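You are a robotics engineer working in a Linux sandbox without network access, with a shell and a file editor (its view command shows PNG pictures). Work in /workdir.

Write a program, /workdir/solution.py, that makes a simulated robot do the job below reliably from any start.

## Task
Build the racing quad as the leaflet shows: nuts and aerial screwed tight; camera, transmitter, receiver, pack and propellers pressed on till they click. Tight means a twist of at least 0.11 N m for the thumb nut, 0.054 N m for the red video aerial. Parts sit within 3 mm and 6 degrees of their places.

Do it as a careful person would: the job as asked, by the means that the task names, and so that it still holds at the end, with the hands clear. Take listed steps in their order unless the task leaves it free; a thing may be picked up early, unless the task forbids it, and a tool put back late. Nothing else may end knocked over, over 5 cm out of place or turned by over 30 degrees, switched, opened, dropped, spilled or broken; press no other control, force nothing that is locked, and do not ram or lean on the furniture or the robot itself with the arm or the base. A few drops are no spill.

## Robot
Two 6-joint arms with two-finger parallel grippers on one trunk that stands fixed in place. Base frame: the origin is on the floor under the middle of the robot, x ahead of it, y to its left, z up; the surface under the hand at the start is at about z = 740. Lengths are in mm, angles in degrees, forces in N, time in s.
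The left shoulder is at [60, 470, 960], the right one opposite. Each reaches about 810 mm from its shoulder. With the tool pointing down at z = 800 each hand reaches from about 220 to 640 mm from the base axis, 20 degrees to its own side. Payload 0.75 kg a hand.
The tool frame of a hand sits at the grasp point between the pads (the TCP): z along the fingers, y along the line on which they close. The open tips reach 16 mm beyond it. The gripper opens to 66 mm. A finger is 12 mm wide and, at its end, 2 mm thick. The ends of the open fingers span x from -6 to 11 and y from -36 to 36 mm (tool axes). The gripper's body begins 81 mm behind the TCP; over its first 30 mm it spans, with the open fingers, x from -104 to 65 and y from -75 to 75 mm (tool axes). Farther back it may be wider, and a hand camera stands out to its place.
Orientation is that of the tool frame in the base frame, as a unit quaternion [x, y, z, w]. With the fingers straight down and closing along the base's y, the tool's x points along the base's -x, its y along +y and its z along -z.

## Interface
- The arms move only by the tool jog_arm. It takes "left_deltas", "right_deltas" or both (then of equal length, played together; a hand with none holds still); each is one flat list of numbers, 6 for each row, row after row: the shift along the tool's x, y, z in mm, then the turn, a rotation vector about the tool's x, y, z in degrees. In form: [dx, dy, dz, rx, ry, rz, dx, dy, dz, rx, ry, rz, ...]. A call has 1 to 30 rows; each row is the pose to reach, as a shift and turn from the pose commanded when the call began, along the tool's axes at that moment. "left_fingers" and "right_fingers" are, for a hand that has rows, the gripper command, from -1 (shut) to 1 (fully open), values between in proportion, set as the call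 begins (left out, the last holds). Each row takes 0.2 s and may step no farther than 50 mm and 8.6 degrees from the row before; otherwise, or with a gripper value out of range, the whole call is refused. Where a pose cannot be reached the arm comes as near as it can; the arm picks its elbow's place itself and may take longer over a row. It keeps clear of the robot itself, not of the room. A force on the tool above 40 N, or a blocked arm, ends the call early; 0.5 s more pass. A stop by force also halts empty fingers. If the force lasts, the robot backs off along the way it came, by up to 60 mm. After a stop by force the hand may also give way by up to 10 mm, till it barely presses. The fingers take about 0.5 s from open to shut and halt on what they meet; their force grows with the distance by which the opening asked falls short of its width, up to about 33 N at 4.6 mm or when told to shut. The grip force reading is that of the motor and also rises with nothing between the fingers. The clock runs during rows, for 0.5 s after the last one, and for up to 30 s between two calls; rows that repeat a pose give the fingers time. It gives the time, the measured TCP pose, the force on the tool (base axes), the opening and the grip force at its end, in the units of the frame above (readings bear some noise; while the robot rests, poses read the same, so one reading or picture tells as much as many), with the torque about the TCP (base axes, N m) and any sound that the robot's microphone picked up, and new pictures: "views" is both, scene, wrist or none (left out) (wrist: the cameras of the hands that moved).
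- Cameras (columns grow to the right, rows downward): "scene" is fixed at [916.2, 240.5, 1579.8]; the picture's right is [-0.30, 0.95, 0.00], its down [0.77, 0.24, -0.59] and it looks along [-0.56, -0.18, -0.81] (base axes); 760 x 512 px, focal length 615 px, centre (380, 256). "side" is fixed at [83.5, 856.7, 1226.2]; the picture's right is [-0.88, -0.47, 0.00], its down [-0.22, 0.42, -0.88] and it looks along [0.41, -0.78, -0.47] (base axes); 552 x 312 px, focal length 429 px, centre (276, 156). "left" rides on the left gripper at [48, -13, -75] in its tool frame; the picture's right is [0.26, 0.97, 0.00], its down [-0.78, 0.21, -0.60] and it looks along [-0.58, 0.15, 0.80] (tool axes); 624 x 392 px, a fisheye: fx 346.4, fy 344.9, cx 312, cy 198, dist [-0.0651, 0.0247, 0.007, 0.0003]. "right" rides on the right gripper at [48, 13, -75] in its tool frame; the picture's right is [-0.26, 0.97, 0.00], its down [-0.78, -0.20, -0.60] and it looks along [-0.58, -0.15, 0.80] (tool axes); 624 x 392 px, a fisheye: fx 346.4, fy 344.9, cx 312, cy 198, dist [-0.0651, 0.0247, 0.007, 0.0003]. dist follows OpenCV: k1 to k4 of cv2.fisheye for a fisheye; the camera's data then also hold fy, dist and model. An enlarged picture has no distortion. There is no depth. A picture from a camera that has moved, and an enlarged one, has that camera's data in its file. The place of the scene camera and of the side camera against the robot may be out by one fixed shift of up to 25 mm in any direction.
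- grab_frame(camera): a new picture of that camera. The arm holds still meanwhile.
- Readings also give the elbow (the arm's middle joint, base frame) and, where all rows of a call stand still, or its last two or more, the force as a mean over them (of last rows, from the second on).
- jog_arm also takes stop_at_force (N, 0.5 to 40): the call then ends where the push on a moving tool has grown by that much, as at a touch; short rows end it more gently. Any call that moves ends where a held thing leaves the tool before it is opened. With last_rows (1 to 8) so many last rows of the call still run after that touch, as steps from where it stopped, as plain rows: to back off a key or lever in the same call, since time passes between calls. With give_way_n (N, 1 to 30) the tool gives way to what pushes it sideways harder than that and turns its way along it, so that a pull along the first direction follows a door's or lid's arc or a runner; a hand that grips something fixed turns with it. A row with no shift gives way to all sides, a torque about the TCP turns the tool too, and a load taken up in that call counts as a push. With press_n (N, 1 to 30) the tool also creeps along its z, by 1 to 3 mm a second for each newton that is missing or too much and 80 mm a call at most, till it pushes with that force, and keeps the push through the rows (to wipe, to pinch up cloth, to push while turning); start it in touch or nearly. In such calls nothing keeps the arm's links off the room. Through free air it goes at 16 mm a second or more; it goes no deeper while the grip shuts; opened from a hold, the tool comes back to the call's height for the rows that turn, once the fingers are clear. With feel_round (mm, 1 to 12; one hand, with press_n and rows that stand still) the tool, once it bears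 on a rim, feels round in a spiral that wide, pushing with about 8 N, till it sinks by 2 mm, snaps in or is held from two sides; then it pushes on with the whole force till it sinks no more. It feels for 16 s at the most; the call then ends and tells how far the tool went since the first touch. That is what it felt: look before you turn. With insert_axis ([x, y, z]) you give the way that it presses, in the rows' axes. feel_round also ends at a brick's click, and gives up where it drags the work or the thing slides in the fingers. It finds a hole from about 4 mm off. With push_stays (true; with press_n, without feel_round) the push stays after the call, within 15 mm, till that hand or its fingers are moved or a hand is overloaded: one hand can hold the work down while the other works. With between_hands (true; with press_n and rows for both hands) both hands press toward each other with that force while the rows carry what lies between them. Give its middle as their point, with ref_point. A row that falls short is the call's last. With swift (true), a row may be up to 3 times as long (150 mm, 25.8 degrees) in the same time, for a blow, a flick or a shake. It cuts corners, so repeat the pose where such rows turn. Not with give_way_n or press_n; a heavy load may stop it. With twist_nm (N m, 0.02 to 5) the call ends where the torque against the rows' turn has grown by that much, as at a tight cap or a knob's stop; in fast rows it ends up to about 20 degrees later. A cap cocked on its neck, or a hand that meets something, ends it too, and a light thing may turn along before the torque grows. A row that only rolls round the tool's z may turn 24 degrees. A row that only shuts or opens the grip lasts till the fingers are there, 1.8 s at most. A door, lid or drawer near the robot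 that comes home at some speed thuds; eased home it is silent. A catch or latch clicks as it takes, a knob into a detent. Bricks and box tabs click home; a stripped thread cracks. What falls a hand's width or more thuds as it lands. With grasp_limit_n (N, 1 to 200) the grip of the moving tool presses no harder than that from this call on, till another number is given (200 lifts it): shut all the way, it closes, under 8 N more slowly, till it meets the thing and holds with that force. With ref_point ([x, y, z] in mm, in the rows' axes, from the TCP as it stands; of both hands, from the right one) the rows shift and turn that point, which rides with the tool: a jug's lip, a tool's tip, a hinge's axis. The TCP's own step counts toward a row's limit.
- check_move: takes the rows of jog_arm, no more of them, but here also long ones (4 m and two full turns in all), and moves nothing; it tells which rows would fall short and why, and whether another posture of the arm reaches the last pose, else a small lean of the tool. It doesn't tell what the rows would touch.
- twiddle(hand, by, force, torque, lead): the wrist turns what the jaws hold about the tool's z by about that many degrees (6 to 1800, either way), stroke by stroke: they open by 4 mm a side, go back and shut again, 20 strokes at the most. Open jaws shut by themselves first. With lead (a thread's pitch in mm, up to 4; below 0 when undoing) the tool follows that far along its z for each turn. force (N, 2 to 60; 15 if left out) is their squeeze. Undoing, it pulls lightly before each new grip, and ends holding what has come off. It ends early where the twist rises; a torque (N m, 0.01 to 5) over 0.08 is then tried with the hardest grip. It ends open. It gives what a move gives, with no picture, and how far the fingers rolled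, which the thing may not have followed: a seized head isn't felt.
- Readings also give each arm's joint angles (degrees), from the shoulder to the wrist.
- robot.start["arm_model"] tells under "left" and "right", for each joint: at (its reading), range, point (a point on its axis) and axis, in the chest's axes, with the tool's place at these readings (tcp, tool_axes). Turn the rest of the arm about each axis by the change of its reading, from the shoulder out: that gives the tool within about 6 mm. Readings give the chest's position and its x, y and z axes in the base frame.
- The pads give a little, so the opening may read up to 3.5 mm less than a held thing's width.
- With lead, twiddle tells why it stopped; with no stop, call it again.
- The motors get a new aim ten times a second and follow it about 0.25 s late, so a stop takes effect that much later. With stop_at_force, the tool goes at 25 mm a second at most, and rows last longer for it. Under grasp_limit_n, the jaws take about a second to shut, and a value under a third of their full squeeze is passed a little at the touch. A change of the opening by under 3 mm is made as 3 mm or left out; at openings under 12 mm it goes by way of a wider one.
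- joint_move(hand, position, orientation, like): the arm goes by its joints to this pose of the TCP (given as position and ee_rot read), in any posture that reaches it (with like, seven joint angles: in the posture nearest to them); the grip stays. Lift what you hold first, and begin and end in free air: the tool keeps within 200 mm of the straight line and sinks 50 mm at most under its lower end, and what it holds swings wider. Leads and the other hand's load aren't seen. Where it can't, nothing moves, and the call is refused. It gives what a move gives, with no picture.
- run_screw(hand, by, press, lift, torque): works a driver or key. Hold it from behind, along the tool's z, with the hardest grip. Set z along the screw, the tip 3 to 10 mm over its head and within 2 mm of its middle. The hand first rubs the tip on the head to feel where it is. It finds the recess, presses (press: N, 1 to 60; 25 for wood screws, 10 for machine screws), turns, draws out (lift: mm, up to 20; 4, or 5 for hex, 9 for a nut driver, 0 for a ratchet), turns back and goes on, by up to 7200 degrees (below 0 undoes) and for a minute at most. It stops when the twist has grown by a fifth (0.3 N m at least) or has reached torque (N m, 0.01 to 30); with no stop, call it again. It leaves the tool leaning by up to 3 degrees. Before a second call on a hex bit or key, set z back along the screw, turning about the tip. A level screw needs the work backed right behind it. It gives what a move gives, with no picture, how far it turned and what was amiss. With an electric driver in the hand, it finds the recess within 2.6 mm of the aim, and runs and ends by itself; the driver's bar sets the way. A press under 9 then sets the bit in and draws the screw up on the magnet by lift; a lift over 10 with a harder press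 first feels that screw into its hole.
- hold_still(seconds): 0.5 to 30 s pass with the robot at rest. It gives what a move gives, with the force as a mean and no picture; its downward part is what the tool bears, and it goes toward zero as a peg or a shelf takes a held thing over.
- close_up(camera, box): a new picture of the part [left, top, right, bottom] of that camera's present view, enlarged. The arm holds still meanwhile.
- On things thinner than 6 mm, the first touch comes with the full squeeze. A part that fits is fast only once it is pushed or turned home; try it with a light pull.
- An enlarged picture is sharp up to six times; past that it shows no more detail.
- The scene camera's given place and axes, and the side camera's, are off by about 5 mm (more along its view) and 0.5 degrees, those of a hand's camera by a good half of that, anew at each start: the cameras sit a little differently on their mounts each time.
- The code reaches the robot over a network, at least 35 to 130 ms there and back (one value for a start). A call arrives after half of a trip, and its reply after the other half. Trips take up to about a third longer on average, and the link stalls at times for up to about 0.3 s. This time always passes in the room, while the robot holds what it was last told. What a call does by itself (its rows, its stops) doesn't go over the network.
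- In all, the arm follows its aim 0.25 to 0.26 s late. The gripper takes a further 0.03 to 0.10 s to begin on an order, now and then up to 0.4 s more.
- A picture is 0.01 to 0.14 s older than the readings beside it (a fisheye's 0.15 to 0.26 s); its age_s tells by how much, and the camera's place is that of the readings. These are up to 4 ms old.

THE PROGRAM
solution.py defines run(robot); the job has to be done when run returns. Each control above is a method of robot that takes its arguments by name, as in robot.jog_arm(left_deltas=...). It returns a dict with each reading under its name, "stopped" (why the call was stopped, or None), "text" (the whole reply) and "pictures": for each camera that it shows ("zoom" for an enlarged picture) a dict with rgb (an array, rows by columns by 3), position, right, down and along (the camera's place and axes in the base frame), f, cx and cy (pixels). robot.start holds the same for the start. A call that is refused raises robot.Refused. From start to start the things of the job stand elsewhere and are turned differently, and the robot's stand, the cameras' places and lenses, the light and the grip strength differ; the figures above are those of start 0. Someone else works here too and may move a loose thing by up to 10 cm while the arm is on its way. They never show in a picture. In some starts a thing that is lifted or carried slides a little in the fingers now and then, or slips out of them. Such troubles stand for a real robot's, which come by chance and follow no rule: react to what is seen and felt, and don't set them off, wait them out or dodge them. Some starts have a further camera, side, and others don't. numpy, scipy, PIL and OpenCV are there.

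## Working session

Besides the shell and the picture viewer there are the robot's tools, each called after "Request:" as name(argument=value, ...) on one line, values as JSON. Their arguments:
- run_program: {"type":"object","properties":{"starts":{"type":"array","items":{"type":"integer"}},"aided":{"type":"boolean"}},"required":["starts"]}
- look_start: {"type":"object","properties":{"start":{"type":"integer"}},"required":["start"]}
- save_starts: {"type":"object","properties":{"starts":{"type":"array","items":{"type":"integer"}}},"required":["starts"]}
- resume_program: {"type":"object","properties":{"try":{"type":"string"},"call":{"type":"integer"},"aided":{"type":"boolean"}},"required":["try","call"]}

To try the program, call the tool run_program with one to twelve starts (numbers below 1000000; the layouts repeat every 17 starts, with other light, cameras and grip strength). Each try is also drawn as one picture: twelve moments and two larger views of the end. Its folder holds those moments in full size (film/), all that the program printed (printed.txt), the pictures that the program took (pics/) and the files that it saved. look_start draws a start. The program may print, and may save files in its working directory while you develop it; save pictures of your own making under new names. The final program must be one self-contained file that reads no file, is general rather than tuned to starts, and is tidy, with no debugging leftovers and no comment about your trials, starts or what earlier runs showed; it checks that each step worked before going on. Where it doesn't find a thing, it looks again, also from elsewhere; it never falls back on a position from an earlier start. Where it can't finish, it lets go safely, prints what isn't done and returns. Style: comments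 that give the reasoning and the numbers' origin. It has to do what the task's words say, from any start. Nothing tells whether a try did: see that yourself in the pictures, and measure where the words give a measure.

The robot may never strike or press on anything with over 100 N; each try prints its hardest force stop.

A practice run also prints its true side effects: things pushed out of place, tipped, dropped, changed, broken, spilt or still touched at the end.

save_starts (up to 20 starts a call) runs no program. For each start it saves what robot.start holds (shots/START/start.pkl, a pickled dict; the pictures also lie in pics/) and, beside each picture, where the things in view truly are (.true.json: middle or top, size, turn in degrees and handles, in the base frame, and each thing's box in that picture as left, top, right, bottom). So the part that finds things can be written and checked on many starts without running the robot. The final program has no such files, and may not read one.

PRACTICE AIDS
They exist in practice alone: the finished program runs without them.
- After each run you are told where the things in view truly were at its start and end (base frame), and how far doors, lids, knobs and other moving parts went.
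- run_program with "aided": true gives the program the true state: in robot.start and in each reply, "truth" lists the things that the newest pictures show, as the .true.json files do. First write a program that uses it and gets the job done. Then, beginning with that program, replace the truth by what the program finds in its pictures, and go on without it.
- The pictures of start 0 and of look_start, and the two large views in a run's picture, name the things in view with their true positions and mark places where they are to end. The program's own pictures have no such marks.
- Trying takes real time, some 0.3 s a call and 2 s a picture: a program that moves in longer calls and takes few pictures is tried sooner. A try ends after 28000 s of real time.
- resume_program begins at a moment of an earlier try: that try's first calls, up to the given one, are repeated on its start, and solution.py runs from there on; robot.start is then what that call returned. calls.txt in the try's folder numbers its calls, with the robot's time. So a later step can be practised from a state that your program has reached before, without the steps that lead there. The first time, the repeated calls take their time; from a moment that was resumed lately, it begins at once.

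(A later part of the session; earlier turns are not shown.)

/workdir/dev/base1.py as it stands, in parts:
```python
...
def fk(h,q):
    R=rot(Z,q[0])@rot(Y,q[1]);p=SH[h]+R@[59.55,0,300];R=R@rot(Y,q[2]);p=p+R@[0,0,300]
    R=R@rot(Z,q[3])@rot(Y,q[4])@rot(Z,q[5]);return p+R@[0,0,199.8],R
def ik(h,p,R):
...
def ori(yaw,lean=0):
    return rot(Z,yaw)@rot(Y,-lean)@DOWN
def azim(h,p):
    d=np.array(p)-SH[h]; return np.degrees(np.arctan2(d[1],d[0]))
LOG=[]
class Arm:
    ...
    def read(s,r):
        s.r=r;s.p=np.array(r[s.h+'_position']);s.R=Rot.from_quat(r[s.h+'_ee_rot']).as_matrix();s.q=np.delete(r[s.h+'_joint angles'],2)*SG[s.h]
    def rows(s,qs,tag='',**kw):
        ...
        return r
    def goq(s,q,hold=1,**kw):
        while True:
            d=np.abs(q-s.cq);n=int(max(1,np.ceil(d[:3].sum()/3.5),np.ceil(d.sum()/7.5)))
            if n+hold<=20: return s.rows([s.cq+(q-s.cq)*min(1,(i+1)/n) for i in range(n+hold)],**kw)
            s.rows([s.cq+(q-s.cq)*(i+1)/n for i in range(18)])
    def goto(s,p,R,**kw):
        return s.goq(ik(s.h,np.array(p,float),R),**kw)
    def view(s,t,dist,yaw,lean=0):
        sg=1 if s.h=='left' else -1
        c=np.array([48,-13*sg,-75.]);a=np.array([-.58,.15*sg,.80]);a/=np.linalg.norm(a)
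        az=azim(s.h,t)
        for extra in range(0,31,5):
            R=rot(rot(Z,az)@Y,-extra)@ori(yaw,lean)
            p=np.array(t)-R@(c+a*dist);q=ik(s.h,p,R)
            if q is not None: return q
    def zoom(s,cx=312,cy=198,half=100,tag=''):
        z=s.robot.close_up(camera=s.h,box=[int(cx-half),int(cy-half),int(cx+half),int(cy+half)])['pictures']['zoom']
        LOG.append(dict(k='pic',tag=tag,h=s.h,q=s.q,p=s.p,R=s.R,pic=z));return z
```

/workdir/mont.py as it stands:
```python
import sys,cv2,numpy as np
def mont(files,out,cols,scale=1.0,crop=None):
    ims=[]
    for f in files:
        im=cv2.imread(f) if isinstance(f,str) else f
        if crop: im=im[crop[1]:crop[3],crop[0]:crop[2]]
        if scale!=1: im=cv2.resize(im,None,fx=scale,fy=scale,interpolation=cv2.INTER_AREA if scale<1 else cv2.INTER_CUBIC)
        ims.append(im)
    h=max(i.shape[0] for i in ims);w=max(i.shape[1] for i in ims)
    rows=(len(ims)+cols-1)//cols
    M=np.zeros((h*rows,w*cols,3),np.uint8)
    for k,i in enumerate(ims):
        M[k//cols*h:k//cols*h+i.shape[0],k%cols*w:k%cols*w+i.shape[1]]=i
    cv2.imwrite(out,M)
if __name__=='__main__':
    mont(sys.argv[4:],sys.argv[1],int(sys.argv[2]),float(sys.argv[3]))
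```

View /workdir/pics/m.png

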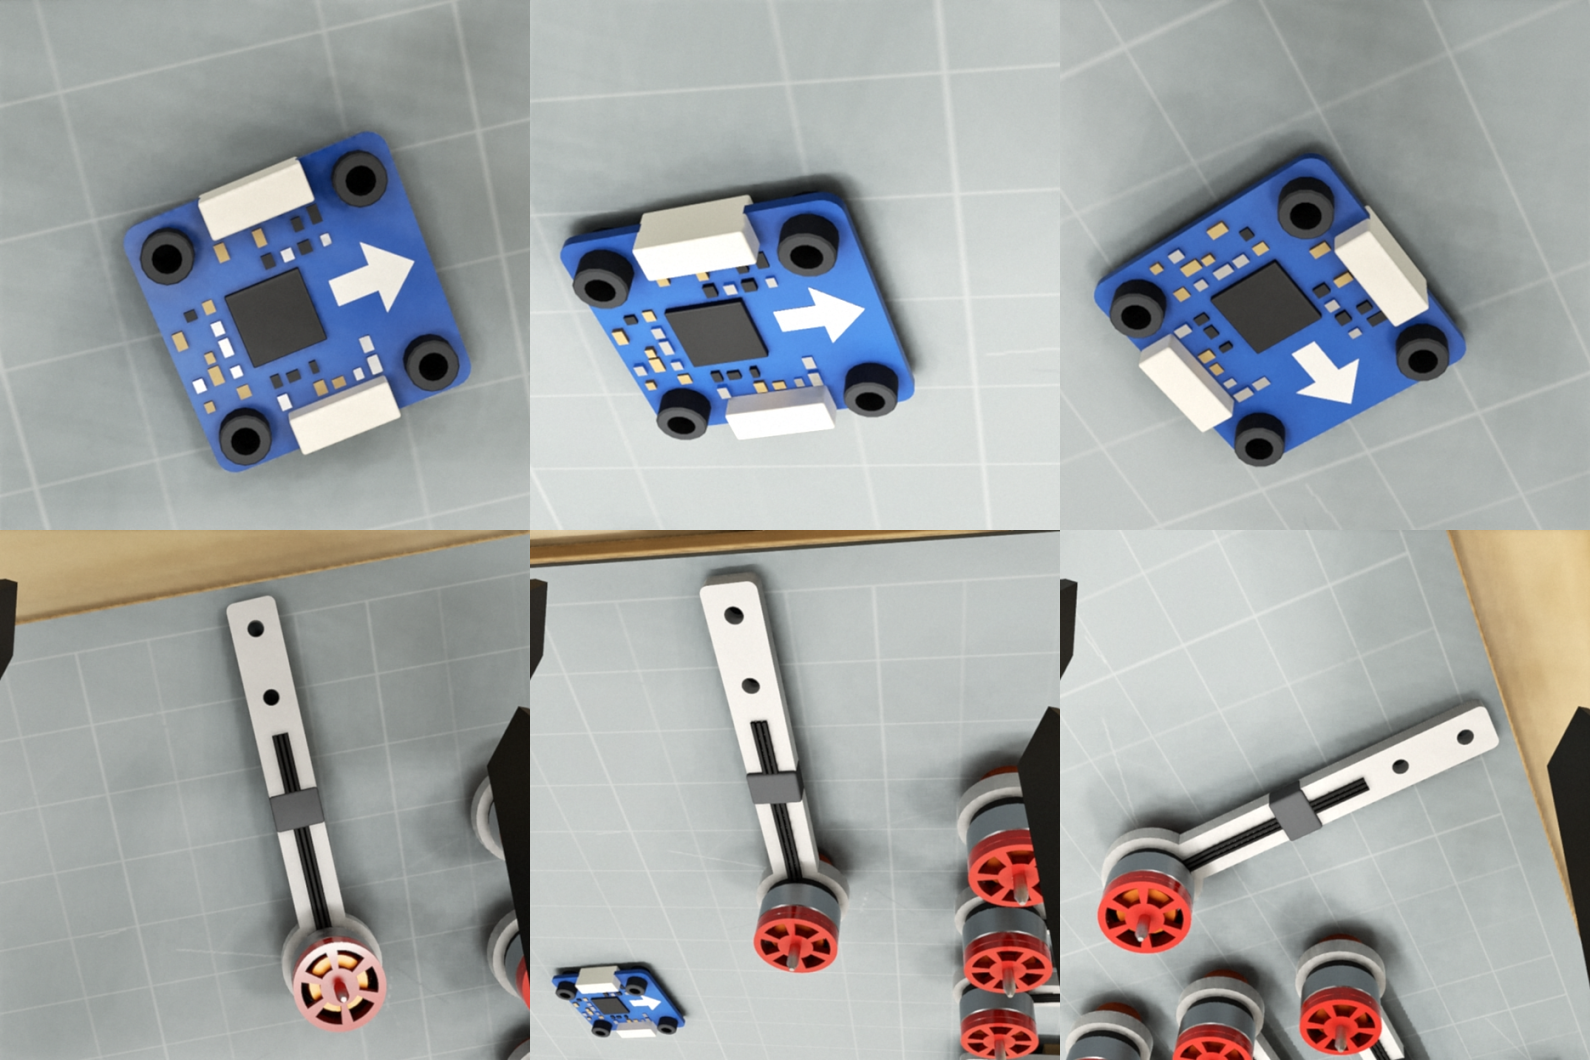

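View /workdir/pics/m2.png

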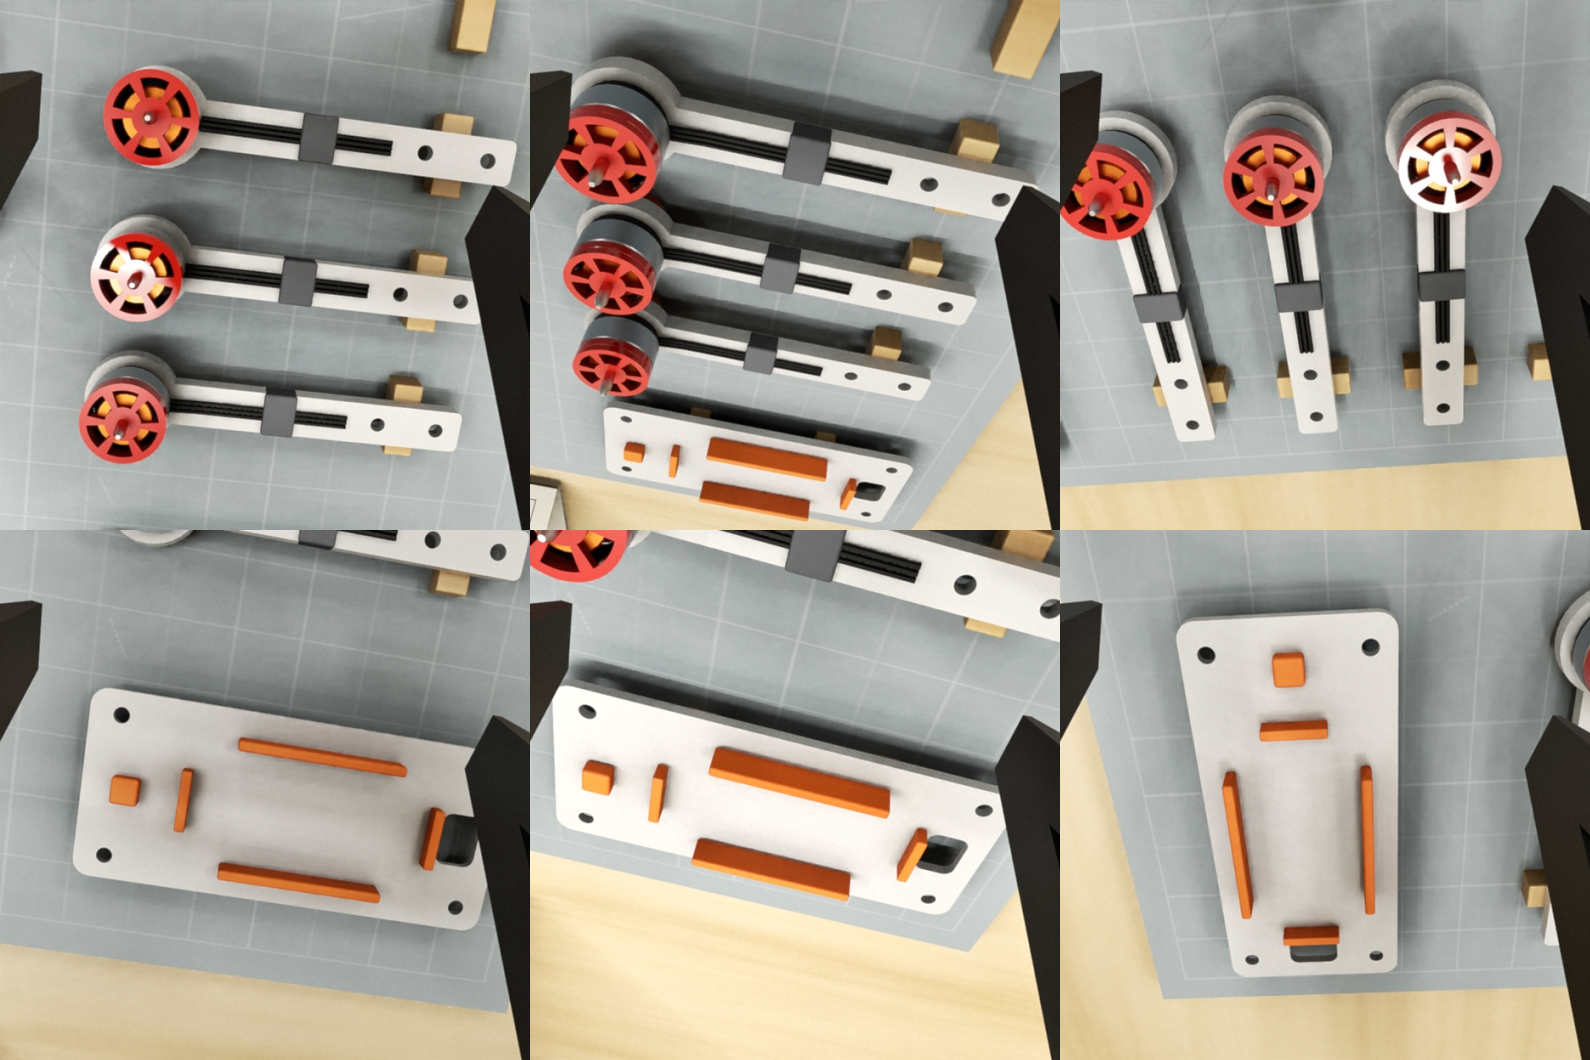

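```bash
cd /workdir; python3 - <<'E'
from mont import mont
F=[l.strip() for l in open('/tmp/z.txt')]
mont([F[i] for i in (30,31,32,33,34,35,48,49,50,51,52,53)],'pics/m.png',4,0.9,crop=(90,90,534,534))
mont([F[i] for i in (36,37,39,43,54,55,57,58,60,61,66,67)],'pics/m2.png',4,0.64)
E
```

```text
(no output)
```

View /workdir/pics/m.png

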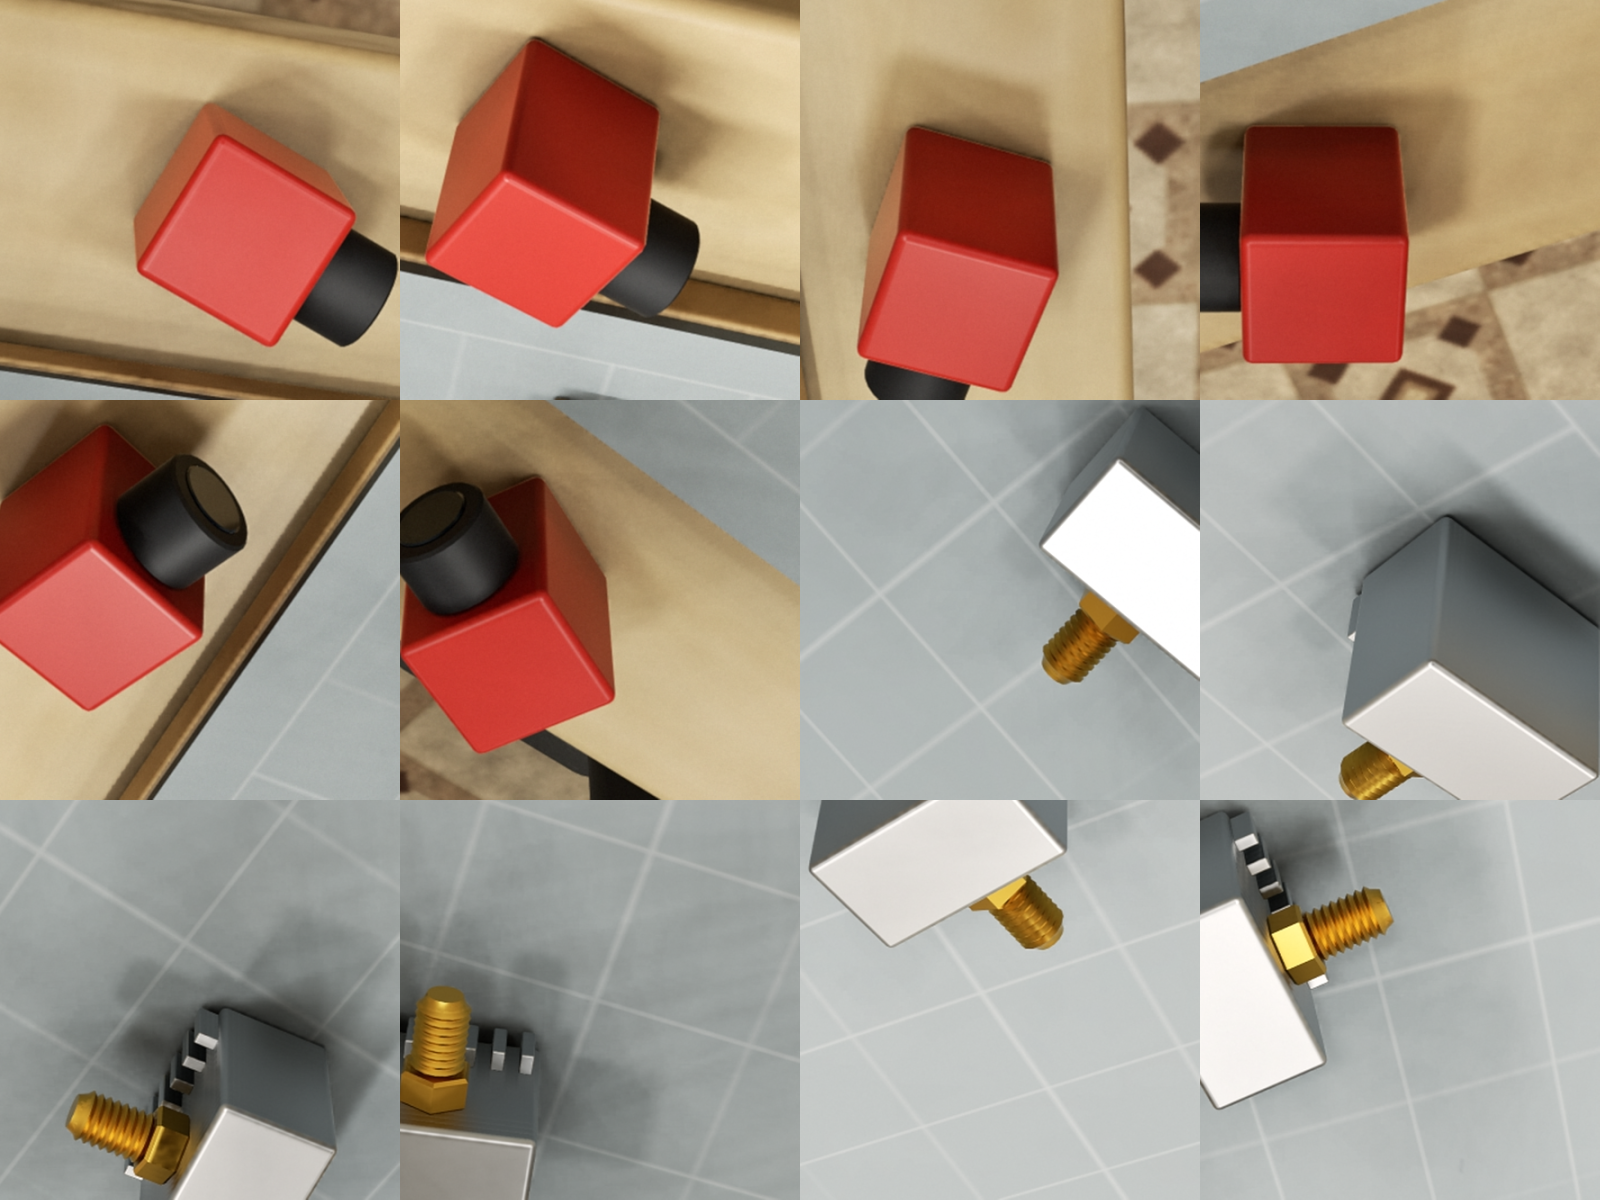

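View /workdir/pics/m2.png

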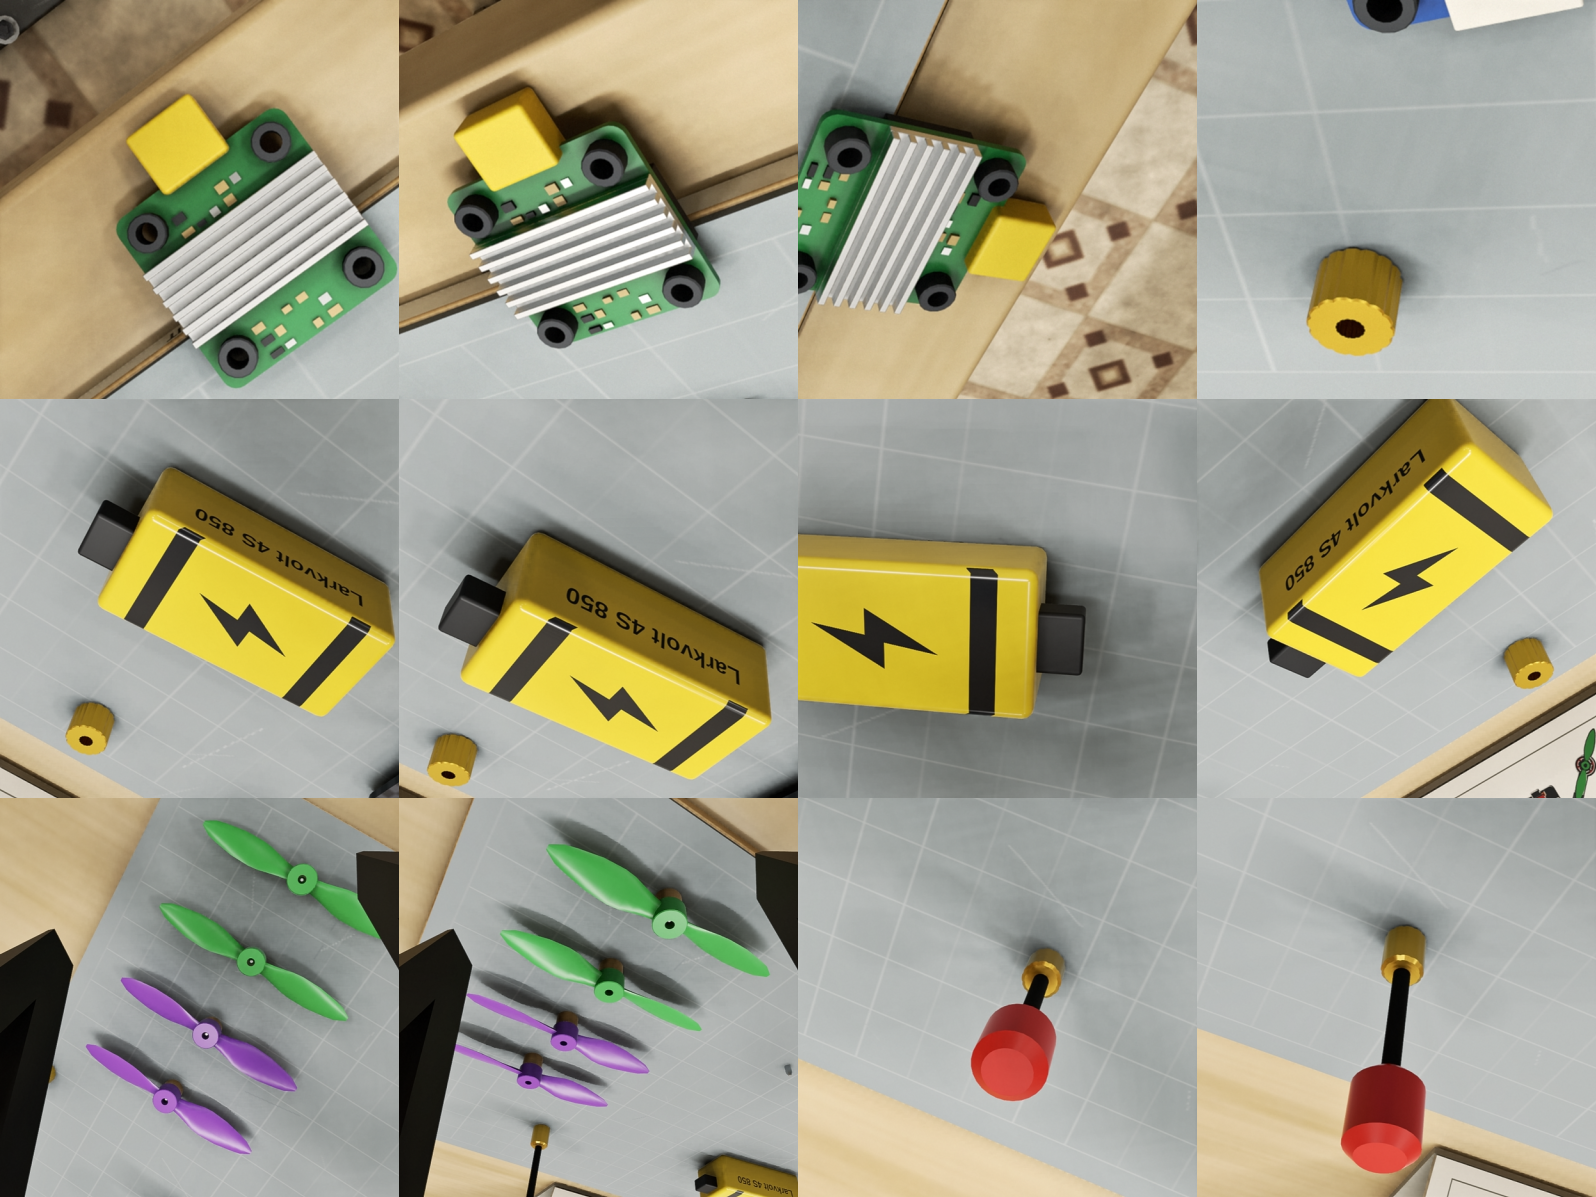

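```bash
cd /workdir
python3 - <<'E'
s=open('dev/base1.py').read()
old=s[s.index("    def goq(s,q"):s.index("    def goto(s,p")]
new='''    def goq(s,q,hold=1,**kw):
        for n in range(1,80):
            P=[fk(s.h,s.cq+(q-s.cq)*i/n) for i in range(n+1)]
            if all(np.linalg.norm(a[0]-b[0])<42 and np.degrees(Rot.from_matrix(a[1].T@b[1]).magnitude())<8.3 for a,b in zip(P,P[1:])): break
        Q=[s.cq+(q-s.cq)*min(1,(i+1)/n) for i in range(n+hold)]
        while len(Q)>20: s.rows(Q[:18]);Q=Q[18:]
        return s.rows(Q,**kw)
'''
open('dev/base1.py','w').write(s.replace(old,new))
E
cat dev/base1.py > solution.py; cat >> solution.py <<'E'
def run(robot):
  try:
    t0=time.time();print('begin',t0)
    L=Arm(robot,'left');Rr=Arm(robot,'right')
    L.goto([250,400,1000],ori(0))
    Rr.goto([250,-400,1000],ori(0))
    rng=np.random.default_rng(0)
    for A,sg in ((Rr,-1),(L,1)):
        for k,(t,yaw,lean) in enumerate([([400,300,749],0,-25),([500,280,749],60,0),([520,150,749],0,10),([400,50,749],-70,-10),([480,0,749],-10,-20),([400,150,749],120,0),([500,200,749],-120,5),([400,250,749],20,15)]):
            t=[t[0],t[1]*sg*(.8 if sg>0 else 1),t[2]]
            q=A.view(t,240,azim(A.h,t)+yaw,lean)
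            if q is None: continue
            A.goq(q);A.zoom(half=150,tag='grid')
        if sg<0:
            q0=A.view([430,-250,749],230,20,0);A.goq(q0)
            for j in range(6):
                for d in (1,-1):
                    e=np.eye(6)[j]*d*3
                    A.rows([q0+e,q0+e,q0+e/2,q0,q0],tag='back');A.zoom(half=150,tag='back')
            for amp in (1,0,-1,-2,-1.8,-1.6,-1.4,-1.2,-1,-.8,-.6,-.4,-.2,0,.1,.2,.3,.4,.2,0,-.2,-.4,-.6,-.8,-1,-1.2,0,0,0):
                A.rows([q0+amp*np.array([1,.5,.5,1,1,1])],tag='id')
        A.goto([250,400*sg,1000],ori(0))
    print('real',time.time()-t0)
  finally:
    pickle.dump(LOG,open('log.pkl','wb'))
E
```

```text
(no output)
```

Request:
run_program(starts=[3,4,6,9])

```text
start 3: the program ran to its end; ended at 111 s after 92 calls; force stops 0; side effects: none; picture: runs/006_start3/film.png
truly, at the start (base frame, mm): motor arm middle [290.0, 305.0, 750.0], turned -90.0 degrees; motor arm middle [404.0, 246.0, 768.0], turned -90.0 degrees; motor arm middle [446.0, 246.0, 768.0], turned -90.0 degrees; motor arm middle [488.0, 246.0, 768.0], turned -90.0 degrees; speed controller middle [505.0, 64.0, 753.0], turned -53.0 degrees; flight controller middle [612.0, 50.0, 753.0], turned 115.0 degrees; top plate middle [570.0, 254.0, 763.0], turned 0.0 degrees; nose camera middle [329.0, -108.0, 758.0], turned -171.0 degrees; video transmitter middle [434.0, 140.0, 760.0], turned -96.0 degrees; thumb nut middle [493.0, -231.0, 754.0], turned -16.0 degrees; thumb nut middle [371.0, -120.0, 754.0], turned -134.0 degrees; thumb nut middle [331.0, -3.0, 754.0], turned 49.0 degrees; thumb nut middle [497.0, -188.0, 754.0], turned 100.0 degrees; satellite receiver middle [508.0, 160.0, 755.0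], turned -166.0 degrees; yellow race pack middle [613.0, -132.0, 762.0], turned 175.0 degrees; red video aerial middle [560.0, -320.0, 786.0], turned -90.0 degrees
truly, at the end (base frame, mm): motor arm middle [290.0, 305.0, 750.0], turned -90.0 degrees; motor arm middle [404.0, 246.0, 768.0], turned -90.0 degrees; motor arm middle [446.0, 246.0, 768.0], turned -90.0 degrees; motor arm middle [488.0, 246.0, 768.0], turned -90.0 degrees; speed controller middle [505.0, 64.0, 753.0], turned -53.0 degrees; flight controller middle [612.0, 50.0, 753.0], turned 115.0 degrees; top plate middle [570.0, 254.0, 763.0], turned 0.0 degrees; nose camera middle [329.0, -108.0, 758.0], turned -171.0 degrees; video transmitter middle [434.0, 140.0, 760.0], turned -96.0 degrees; thumb nut middle [493.0, -231.0, 754.0], turned -16.0 degrees; thumb nut middle [371.0, -120.0, 754.0], turned -134.0 degrees; thumb nut middle [331.0, -3.0, 754.0], turned 49.0 degrees; thumb nut middle [497.0, -188.0, 754.0], turned 100.0 degrees; satellite receiver middle [508.0, 160.0, 755.0], turned -166.0 degrees; yellow race pack middle [613.0, -132.0, 762.0], turned 175.0 degrees; red video aerial middle [560.0, -320.0, 786.0], turned -90.0 degrees
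begin 1798245932.6736143
real 138.67983889579773

start 4: the program ran to its end; ended at 108 s after 92 calls; force stops 0; side effects: none; picture: runs/006_start4/film.png
truly, at the start (base frame, mm): motor arm middle [312.0, 296.0, 768.0], turned -90.0 degrees; motor arm middle [354.0, 296.0, 768.0], turned -90.0 degrees; motor arm middle [396.0, 296.0, 768.0], turned -90.0 degrees; motor arm middle [438.0, 296.0, 768.0], turned -90.0 degrees; speed controller middle [513.0, 164.0, 753.0], turned 78.0 degrees; flight controller middle [550.0, 376.0, 753.0], turned 16.0 degrees; top plate middle [312.0, 147.0, 755.0], turned 36.0 degrees; nose camera middle [268.0, -116.0, 753.0], turned -180.0 degrees; video transmitter middle [419.0, 384.0, 760.0], turned 50.0 degrees; thumb nut middle [310.0, -96.0, 754.0], turned -81.0 degrees; thumb nut middle [550.0, -295.0, 754.0], turned 92.0 degrees; thumb nut middle [268.0, 7.0, 745.0], turned 2.0 degrees; thumb nut middle [524.0, -176.0, 754.0], turned 52.0 degrees; satellite receiver middle [514.0, -81.0, 755.0], turned 28.0 degrees; yellow race pack middle [445.0, -178.0, 762.0], turned 149.0 degrees; red video aerial middle [510.0, -270.0, 786.0], turned -90.0 degrees
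truly, at the end (base frame, mm): motor arm middle [312.0, 296.0, 768.0], turned -90.0 degrees; motor arm middle [354.0, 296.0, 768.0], turned -90.0 degrees; motor arm middle [396.0, 296.0, 768.0], turned -90.0 degrees; motor arm middle [438.0, 296.0, 768.0], turned -90.0 degrees; speed controller middle [513.0, 164.0, 753.0], turned 78.0 degrees; flight controller middle [550.0, 376.0, 753.0], turned 16.0 degrees; top plate middle [312.0, 147.0, 755.0], turned 36.0 degrees; nose camera middle [268.0, -116.0, 753.0], turned -180.0 degrees; video transmitter middle [419.0, 384.0, 760.0], turned 50.0 degrees; thumb nut middle [310.0, -96.0, 754.0], turned -81.0 degrees; thumb nut middle [550.0, -295.0, 754.0], turned 92.0 degrees; thumb nut middle [268.0, 7.0, 745.0], turned 2.0 degrees; thumb nut middle [524.0, -176.0, 754.0], turned 52.0 degrees; satellite receiver middle [514.0, -81.0, 755.0], turned 28.0 degrees; yellow race pack middle [445.0, -178.0, 762.0], turned 149.0 degrees; red video aerial middle [510.0, -270.0, 786.0], turned -90.0 degrees
begin 1798245933.6061232
real 141.75859546661377

start 6: the program ran to its end; ended at 110 s after 92 calls; force stops 0; side effects: none; picture: runs/006_start6/film.png
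truly, at the start (base frame, mm): motor arm middle [312.0, 196.0, 768.0], turned -90.0 degrees; motor arm middle [354.0, 196.0, 768.0], turned -90.0 degrees; motor arm middle [396.0, 196.0, 768.0], turned -90.0 degrees; motor arm middle [438.0, 196.0, 768.0], turned -90.0 degrees; speed controller middle [290.0, -106.0, 753.0], turned -150.0 degrees; flight controller middle [339.0, 16.0, 753.0], turned -107.0 degrees; top plate middle [520.0, 204.0, 763.0], turned 0.0 degrees; nose camera middle [269.0, 31.0, 753.0], turned 180.0 degrees; video transmitter middle [489.0, 35.0, 760.0], turned -66.0 degrees; thumb nut middle [546.0, -184.0, 754.0], turned 53.0 degrees; thumb nut middle [460.0, -215.0, 754.0], turned 166.0 degrees; thumb nut middle [267.0, -337.0, 745.0], turned 18.0 degrees; thumb nut middle [484.0, -484.0, 754.0], turned 23.0 degrees; satellite receiver middle [557.0, 81.0, 755.0], turned 177.0 degrees; yellow race pack middle [409.0, -268.0, 762.0], turned 90.0 degrees; red video aerial middle [510.0, -370.0, 786.0], turned -90.0 degrees
truly, at the end (base frame, mm): motor arm middle [312.0, 196.0, 768.0], turned -90.0 degrees; motor arm middle [354.0, 196.0, 768.0], turned -90.0 degrees; motor arm middle [396.0, 196.0, 768.0], turned -90.0 degrees; motor arm middle [438.0, 196.0, 768.0], turned -90.0 degrees; speed controller middle [290.0, -106.0, 753.0], turned -150.0 degrees; flight controller middle [339.0, 16.0, 753.0], turned -107.0 degrees; top plate middle [520.0, 204.0, 763.0], turned 0.0 degrees; nose camera middle [269.0, 31.0, 753.0], turned 180.0 degrees; video transmitter middle [489.0, 35.0, 760.0], turned -66.0 degrees; thumb nut middle [546.0, -184.0, 754.0], turned 53.0 degrees; thumb nut middle [460.0, -215.0, 754.0], turned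 166.0 degrees; thumb nut middle [267.0, -337.0, 745.0], turned 18.0 degrees; thumb nut middle [484.0, -484.0, 754.0], turned 23.0 degrees; satellite receiver middle [557.0, 81.0, 755.0], turned 177.0 degrees; yellow race pack middle [409.0, -268.0, 762.0], turned 90.0 degrees; red video aerial middle [510.0, -370.0, 786.0], turned -90.0 degrees
begin 1798245933.5810468
real 140.8481788635254

start 9: the program ran to its end; ended at 108 s after 92 calls; force stops 0; side effects: none; picture: runs/006_start9/film.png
truly, at the start (base frame, mm): motor arm middle [362.0, 178.0, 754.0], turned 107.0 degrees; motor arm middle [454.0, 246.0, 768.0], turned -90.0 degrees; motor arm middle [496.0, 246.0, 768.0], turned -90.0 degrees; motor arm middle [538.0, 246.0, 768.0], turned -90.0 degrees; speed controller middle [492.0, 61.0, 753.0], turned -176.0 degrees; flight controller middle [551.0, 141.0, 753.0], turned -91.0 degrees; top plate middle [620.0, 254.0, 763.0], turned 0.0 degrees; nose camera middle [367.0, -108.0, 755.0], turned 147.0 degrees; video transmitter middle [565.0, 334.0, 760.0], turned 67.0 degrees; thumb nut middle [521.0, -199.0, 754.0], turned -142.0 degrees; thumb nut middle [616.0, -351.0, 754.0], turned -91.0 degrees; thumb nut middle [448.0, -162.0, 754.0], turned -54.0 degrees; thumb nut middle [368.0, -406.0, 745.0], turned 88.0 degrees; satellite receiver middle [643.0, 98.0, 755.0], turned -117.0 degrees; yellow race pack middle [367.0, -27.0, 758.0], turned 0.0 degrees; red video aerial middle [610.0, -320.0, 786.0], turned -90.0 degrees
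truly, at the end (base frame, mm): motor arm middle [362.0, 178.0, 754.0], turned 107.0 degrees; motor arm middle [454.0, 246.0, 768.0], turned -90.0 degrees; motor arm middle [496.0, 246.0, 768.0], turned -90.0 degrees; motor arm middle [538.0, 246.0, 768.0], turned -90.0 degrees; speed controller middle [492.0, 61.0, 753.0], turned -176.0 degrees; flight controller middle [551.0, 141.0, 753.0], turned -91.0 degrees; top plate middle [620.0, 254.0, 763.0], turned 0.0 degrees; nose camera middle [367.0, -108.0, 755.0], turned 147.0 degrees; video transmitter middle [565.0, 334.0, 760.0], turned 67.0 degrees; thumb nut middle [521.0, -199.0, 754.0], turned -142.0 degrees; thumb nut middle [616.0, -351.0, 754.0], turned -91.0 degrees; thumb nut middle [448.0, -162.0, 754.0], turned -54.0 degrees; thumb nut middle [368.0, -406.0, 745.0], turned 88.0 degrees; satellite receiver middle [643.0, 98.0, 755.0], turned -117.0 degrees; yellow race pack middle [367.0, -27.0, 758.0], turned 0.0 degrees; red video aerial middle [610.0, -320.0, 786.0], turned -90.0 degrees
begin 1798245933.3557155
real 138.08604907989502
```

```bash
cd /workdir; for d in $(ls -t runs | head -4); do echo $d; ls runs/$d; cat runs/$d/printed.txt; done
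```

```text
006_start4
calls.txt
film
film.png
log.pkl
pics
printed.txt
solution.py
begin 1798245933.6061232
real 141.75859546661377
006_start6
calls.txt
film
film.png
log.pkl
pics
printed.txt
solution.py
begin 1798245933.5810468
real 140.8481788635254
006_start9
calls.txt
film
film.png
log.pkl
pics
printed.txt
solution.py
begin 1798245933.3557155
real 138.08604907989502
006_start3
calls.txt
film
film.png
log.pkl
pics
printed.txt
solution.py
begin 1798245932.6736143
real 138.67983889579773
```

```bash
cd /workdir; cat > dev/id.py <<'E'
import pickle,numpy as np,sys
sys.path.insert(0,'dev')
from base1 import *
import matplotlib
E
python3 -c "import matplotlib; print(matplotlib.__version__)"; python3 -c "import numba" ; python3 -c "import sklearn"; which gcc; python3 - <<'E'
import pickle,numpy as np,sys
sys.path.insert(0,'dev')
from base1 import *
np.set_printoptions(precision=2,suppress=True,linewidth=200)
L=pickle.load(open('runs/006_start3/log.pkl','rb'))
M=[l for l in L if l['k']=='move' and l['tag']=='id']
q0=M[1]['cq']
print(q0)
for l in M:
    qq=ik(l['h'],l['p'],l['R'])
    print(l['t'],round(l['cq'][0]-q0[0],2),np.r_[qq[:3],l['q'][3:]]-q0,l['F'])
for s in (3,4,6,9):
    L=pickle.load(open(f'runs/006_start{s}/log.pkl','rb'))
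    M=[l for l in L if l['k']=='move' and l['tag']=='back']
    print(s,[np.round([ (np.r_[ik(l['h'],l['p'],l['R'])[:3],l['q'][3:]]-l['cq'])[j] for l in M[2*j:2*j+2]],2).tolist() for j in range(6)], (fk('right',M[0]['q'])[0]-M[0]['p']))
E
```

```text
[ 36.77  11.12 116.95   0.    51.93  16.77]
55.4 1.0 [ 0.79 -0.04  0.33  1.1   1.07  0.73] [-1.1, -0.2, -0.2]
56.2 0.0 [ 0.12 -0.09  0.33  0.7   0.77 -0.07] [-1.2, 0.1, -0.9]
56.9 -1.0 [-0.9  -0.01 -0.25 -0.3  -0.33 -1.37] [-0.6, 0.1, -1.0]
57.7 -2.0 [-1.82 -0.47 -0.31 -1.5  -1.53 -1.97] [0.4, -0.4, -1.9]
58.5 -1.8 [-1.76 -0.43 -0.52 -1.5  -1.53 -1.97] [-0.6, 0.1, -0.9]
59.5 -1.6 [-1.62 -0.44 -0.61 -1.3  -1.63 -1.87] [-0.3, 0.1, -1.7]
60.5 -1.4 [-1.57 -0.44 -0.65 -0.9  -1.33 -1.87] [-0.4, 0.5, -0.8]
61.2 -1.2 [-1.42 -0.5  -0.54 -0.8  -1.23 -1.67] [1.2, -0.4, -0.5]
62.0 -1.0 [-1.29 -0.54 -0.56 -0.8  -1.03 -1.57] [0.6, 0.4, 0.6]
62.8 -0.8 [-0.95 -0.47 -0.65 -0.8  -0.83 -1.27] [1.0, 0.7, -1.0]
63.5 -0.6 [-0.93 -0.5  -0.56 -0.1  -0.83 -1.27] [0.4, 0.0, 0.5]
64.3 -0.4 [-0.6  -0.45 -0.64 -0.1  -0.33 -0.77] [1.1, 0.7, 0.3]
65.1 -0.2 [-0.19 -0.47 -0.54 -0.1  -0.23 -0.27] [0.4, -0.1, 0.7]
65.9 0.0 [-0.22 -0.49 -0.35  0.4  -0.23 -0.37] [0.1, -0.5, -0.4]
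66.6 0.1 [ 0.04 -0.23 -0.33  0.3   0.37  0.03] [-0.5, -0.8, 0.9]
67.4 0.2 [ 0.23 -0.17 -0.42  0.3   0.37  0.23] [0.4, 0.0, 0.7]
68.2 0.3 [ 0.3  -0.25 -0.33  0.3   0.47  0.43] [0.2, -1.2, 0.7]
69.0 0.4 [ 0.34 -0.09 -0.35  0.7   0.57  0.03] [-0.9, -0.1, 0.5]
69.7 0.2 [ 0.19 -0.09 -0.3   0.7   0.57 -0.27] [0.1, 0.6, 1.3]
70.5 0.0 [ 0.1  -0.12 -0.27  0.6   0.57 -0.17] [0.0, 0.4, -0.2]
71.3 -0.2 [-0.15 -0.04 -0.38  0.5   0.37 -0.47] [0.0, 0.3, -0.7]
72.2 -0.4 [-0.15 -0.13 -0.26  0.   -0.23 -0.47] [-0.2, 0.1, -0.5]
72.9 -0.6 [-0.35 -0.08 -0.33 -0.1  -0.33 -0.67] [0.3, -0.4, 0.6]
73.8 -0.8 [-0.4  -0.1  -0.35 -0.6  -0.43 -0.67] [-0.3, -0.2, 0.4]
74.6 -1.0 [-0.8  -0.07 -0.39 -0.6  -0.73 -1.27] [0.6, 0.7, -0.1]
75.4 -1.2 [-0.92 -0.15 -0.36 -0.9  -0.83 -1.37] [0.7, 0.2, -1.0]
76.1 0.0 [-0.07 -0.15 -0.33  0.1  -0.23 -0.17] [0.4, 0.4, 0.2]
76.9 0.0 [-0.04 -0.09 -0.39  0.2  -0.13 -0.17] [0.2, 0.5, 0.1]
77.7 0.0 [-0.04 -0.1  -0.36  0.2  -0.13 -0.17] [1.2, 1.1, -0.4]
3 [[-0.02, -0.35], [0.98, -0.47], [0.46, -0.38], [0.4, 0.0], [0.27, -0.33], [0.33, 0.03]] [-0.22 -0.41 -0.18]
4 [[0.02, -0.21], [0.83, -0.46], [0.36, -0.53], [0.7, 0.2], [0.37, -0.53], [-0.07, -1.07]] [0.22 0.06 0.24]
6 [[0.18, -0.14], [1.05, -0.46], [0.45, -0.72], [0.5, -0.3], [0.57, -0.33], [0.23, -0.47]] [-0.07 -0.08 -0.47]
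9 [[0.11, -0.17], [0.7, -0.38], [0.46, -0.47], [0.3, 0.1], [0.37, -0.03], [-0.17, -0.47]] [ 0.39 -0.21 -0.06]Traceback (most recent call last):
  File "<string>", line 1, in <module>
    import matplotlib; print(matplotlib.__version__)
    ^^^^^^^^^^^^^^^^^
ModuleNotFoundError: No module named 'matplotlib'
Traceback (most recent call last):
  File "<string>", line 1, in <module>
    import numba
ModuleNotFoundError: No module named 'numba'
Traceback (most recent call last):
  File "<string>", line 1, in <module>
    import sklearn
ModuleNotFoundError: No module named 'sklearn'
which: no gcc in (/usr/local/sbin:/usr/local/bin:/usr/sbin:/usr/bin:/sbin:/bin)
```

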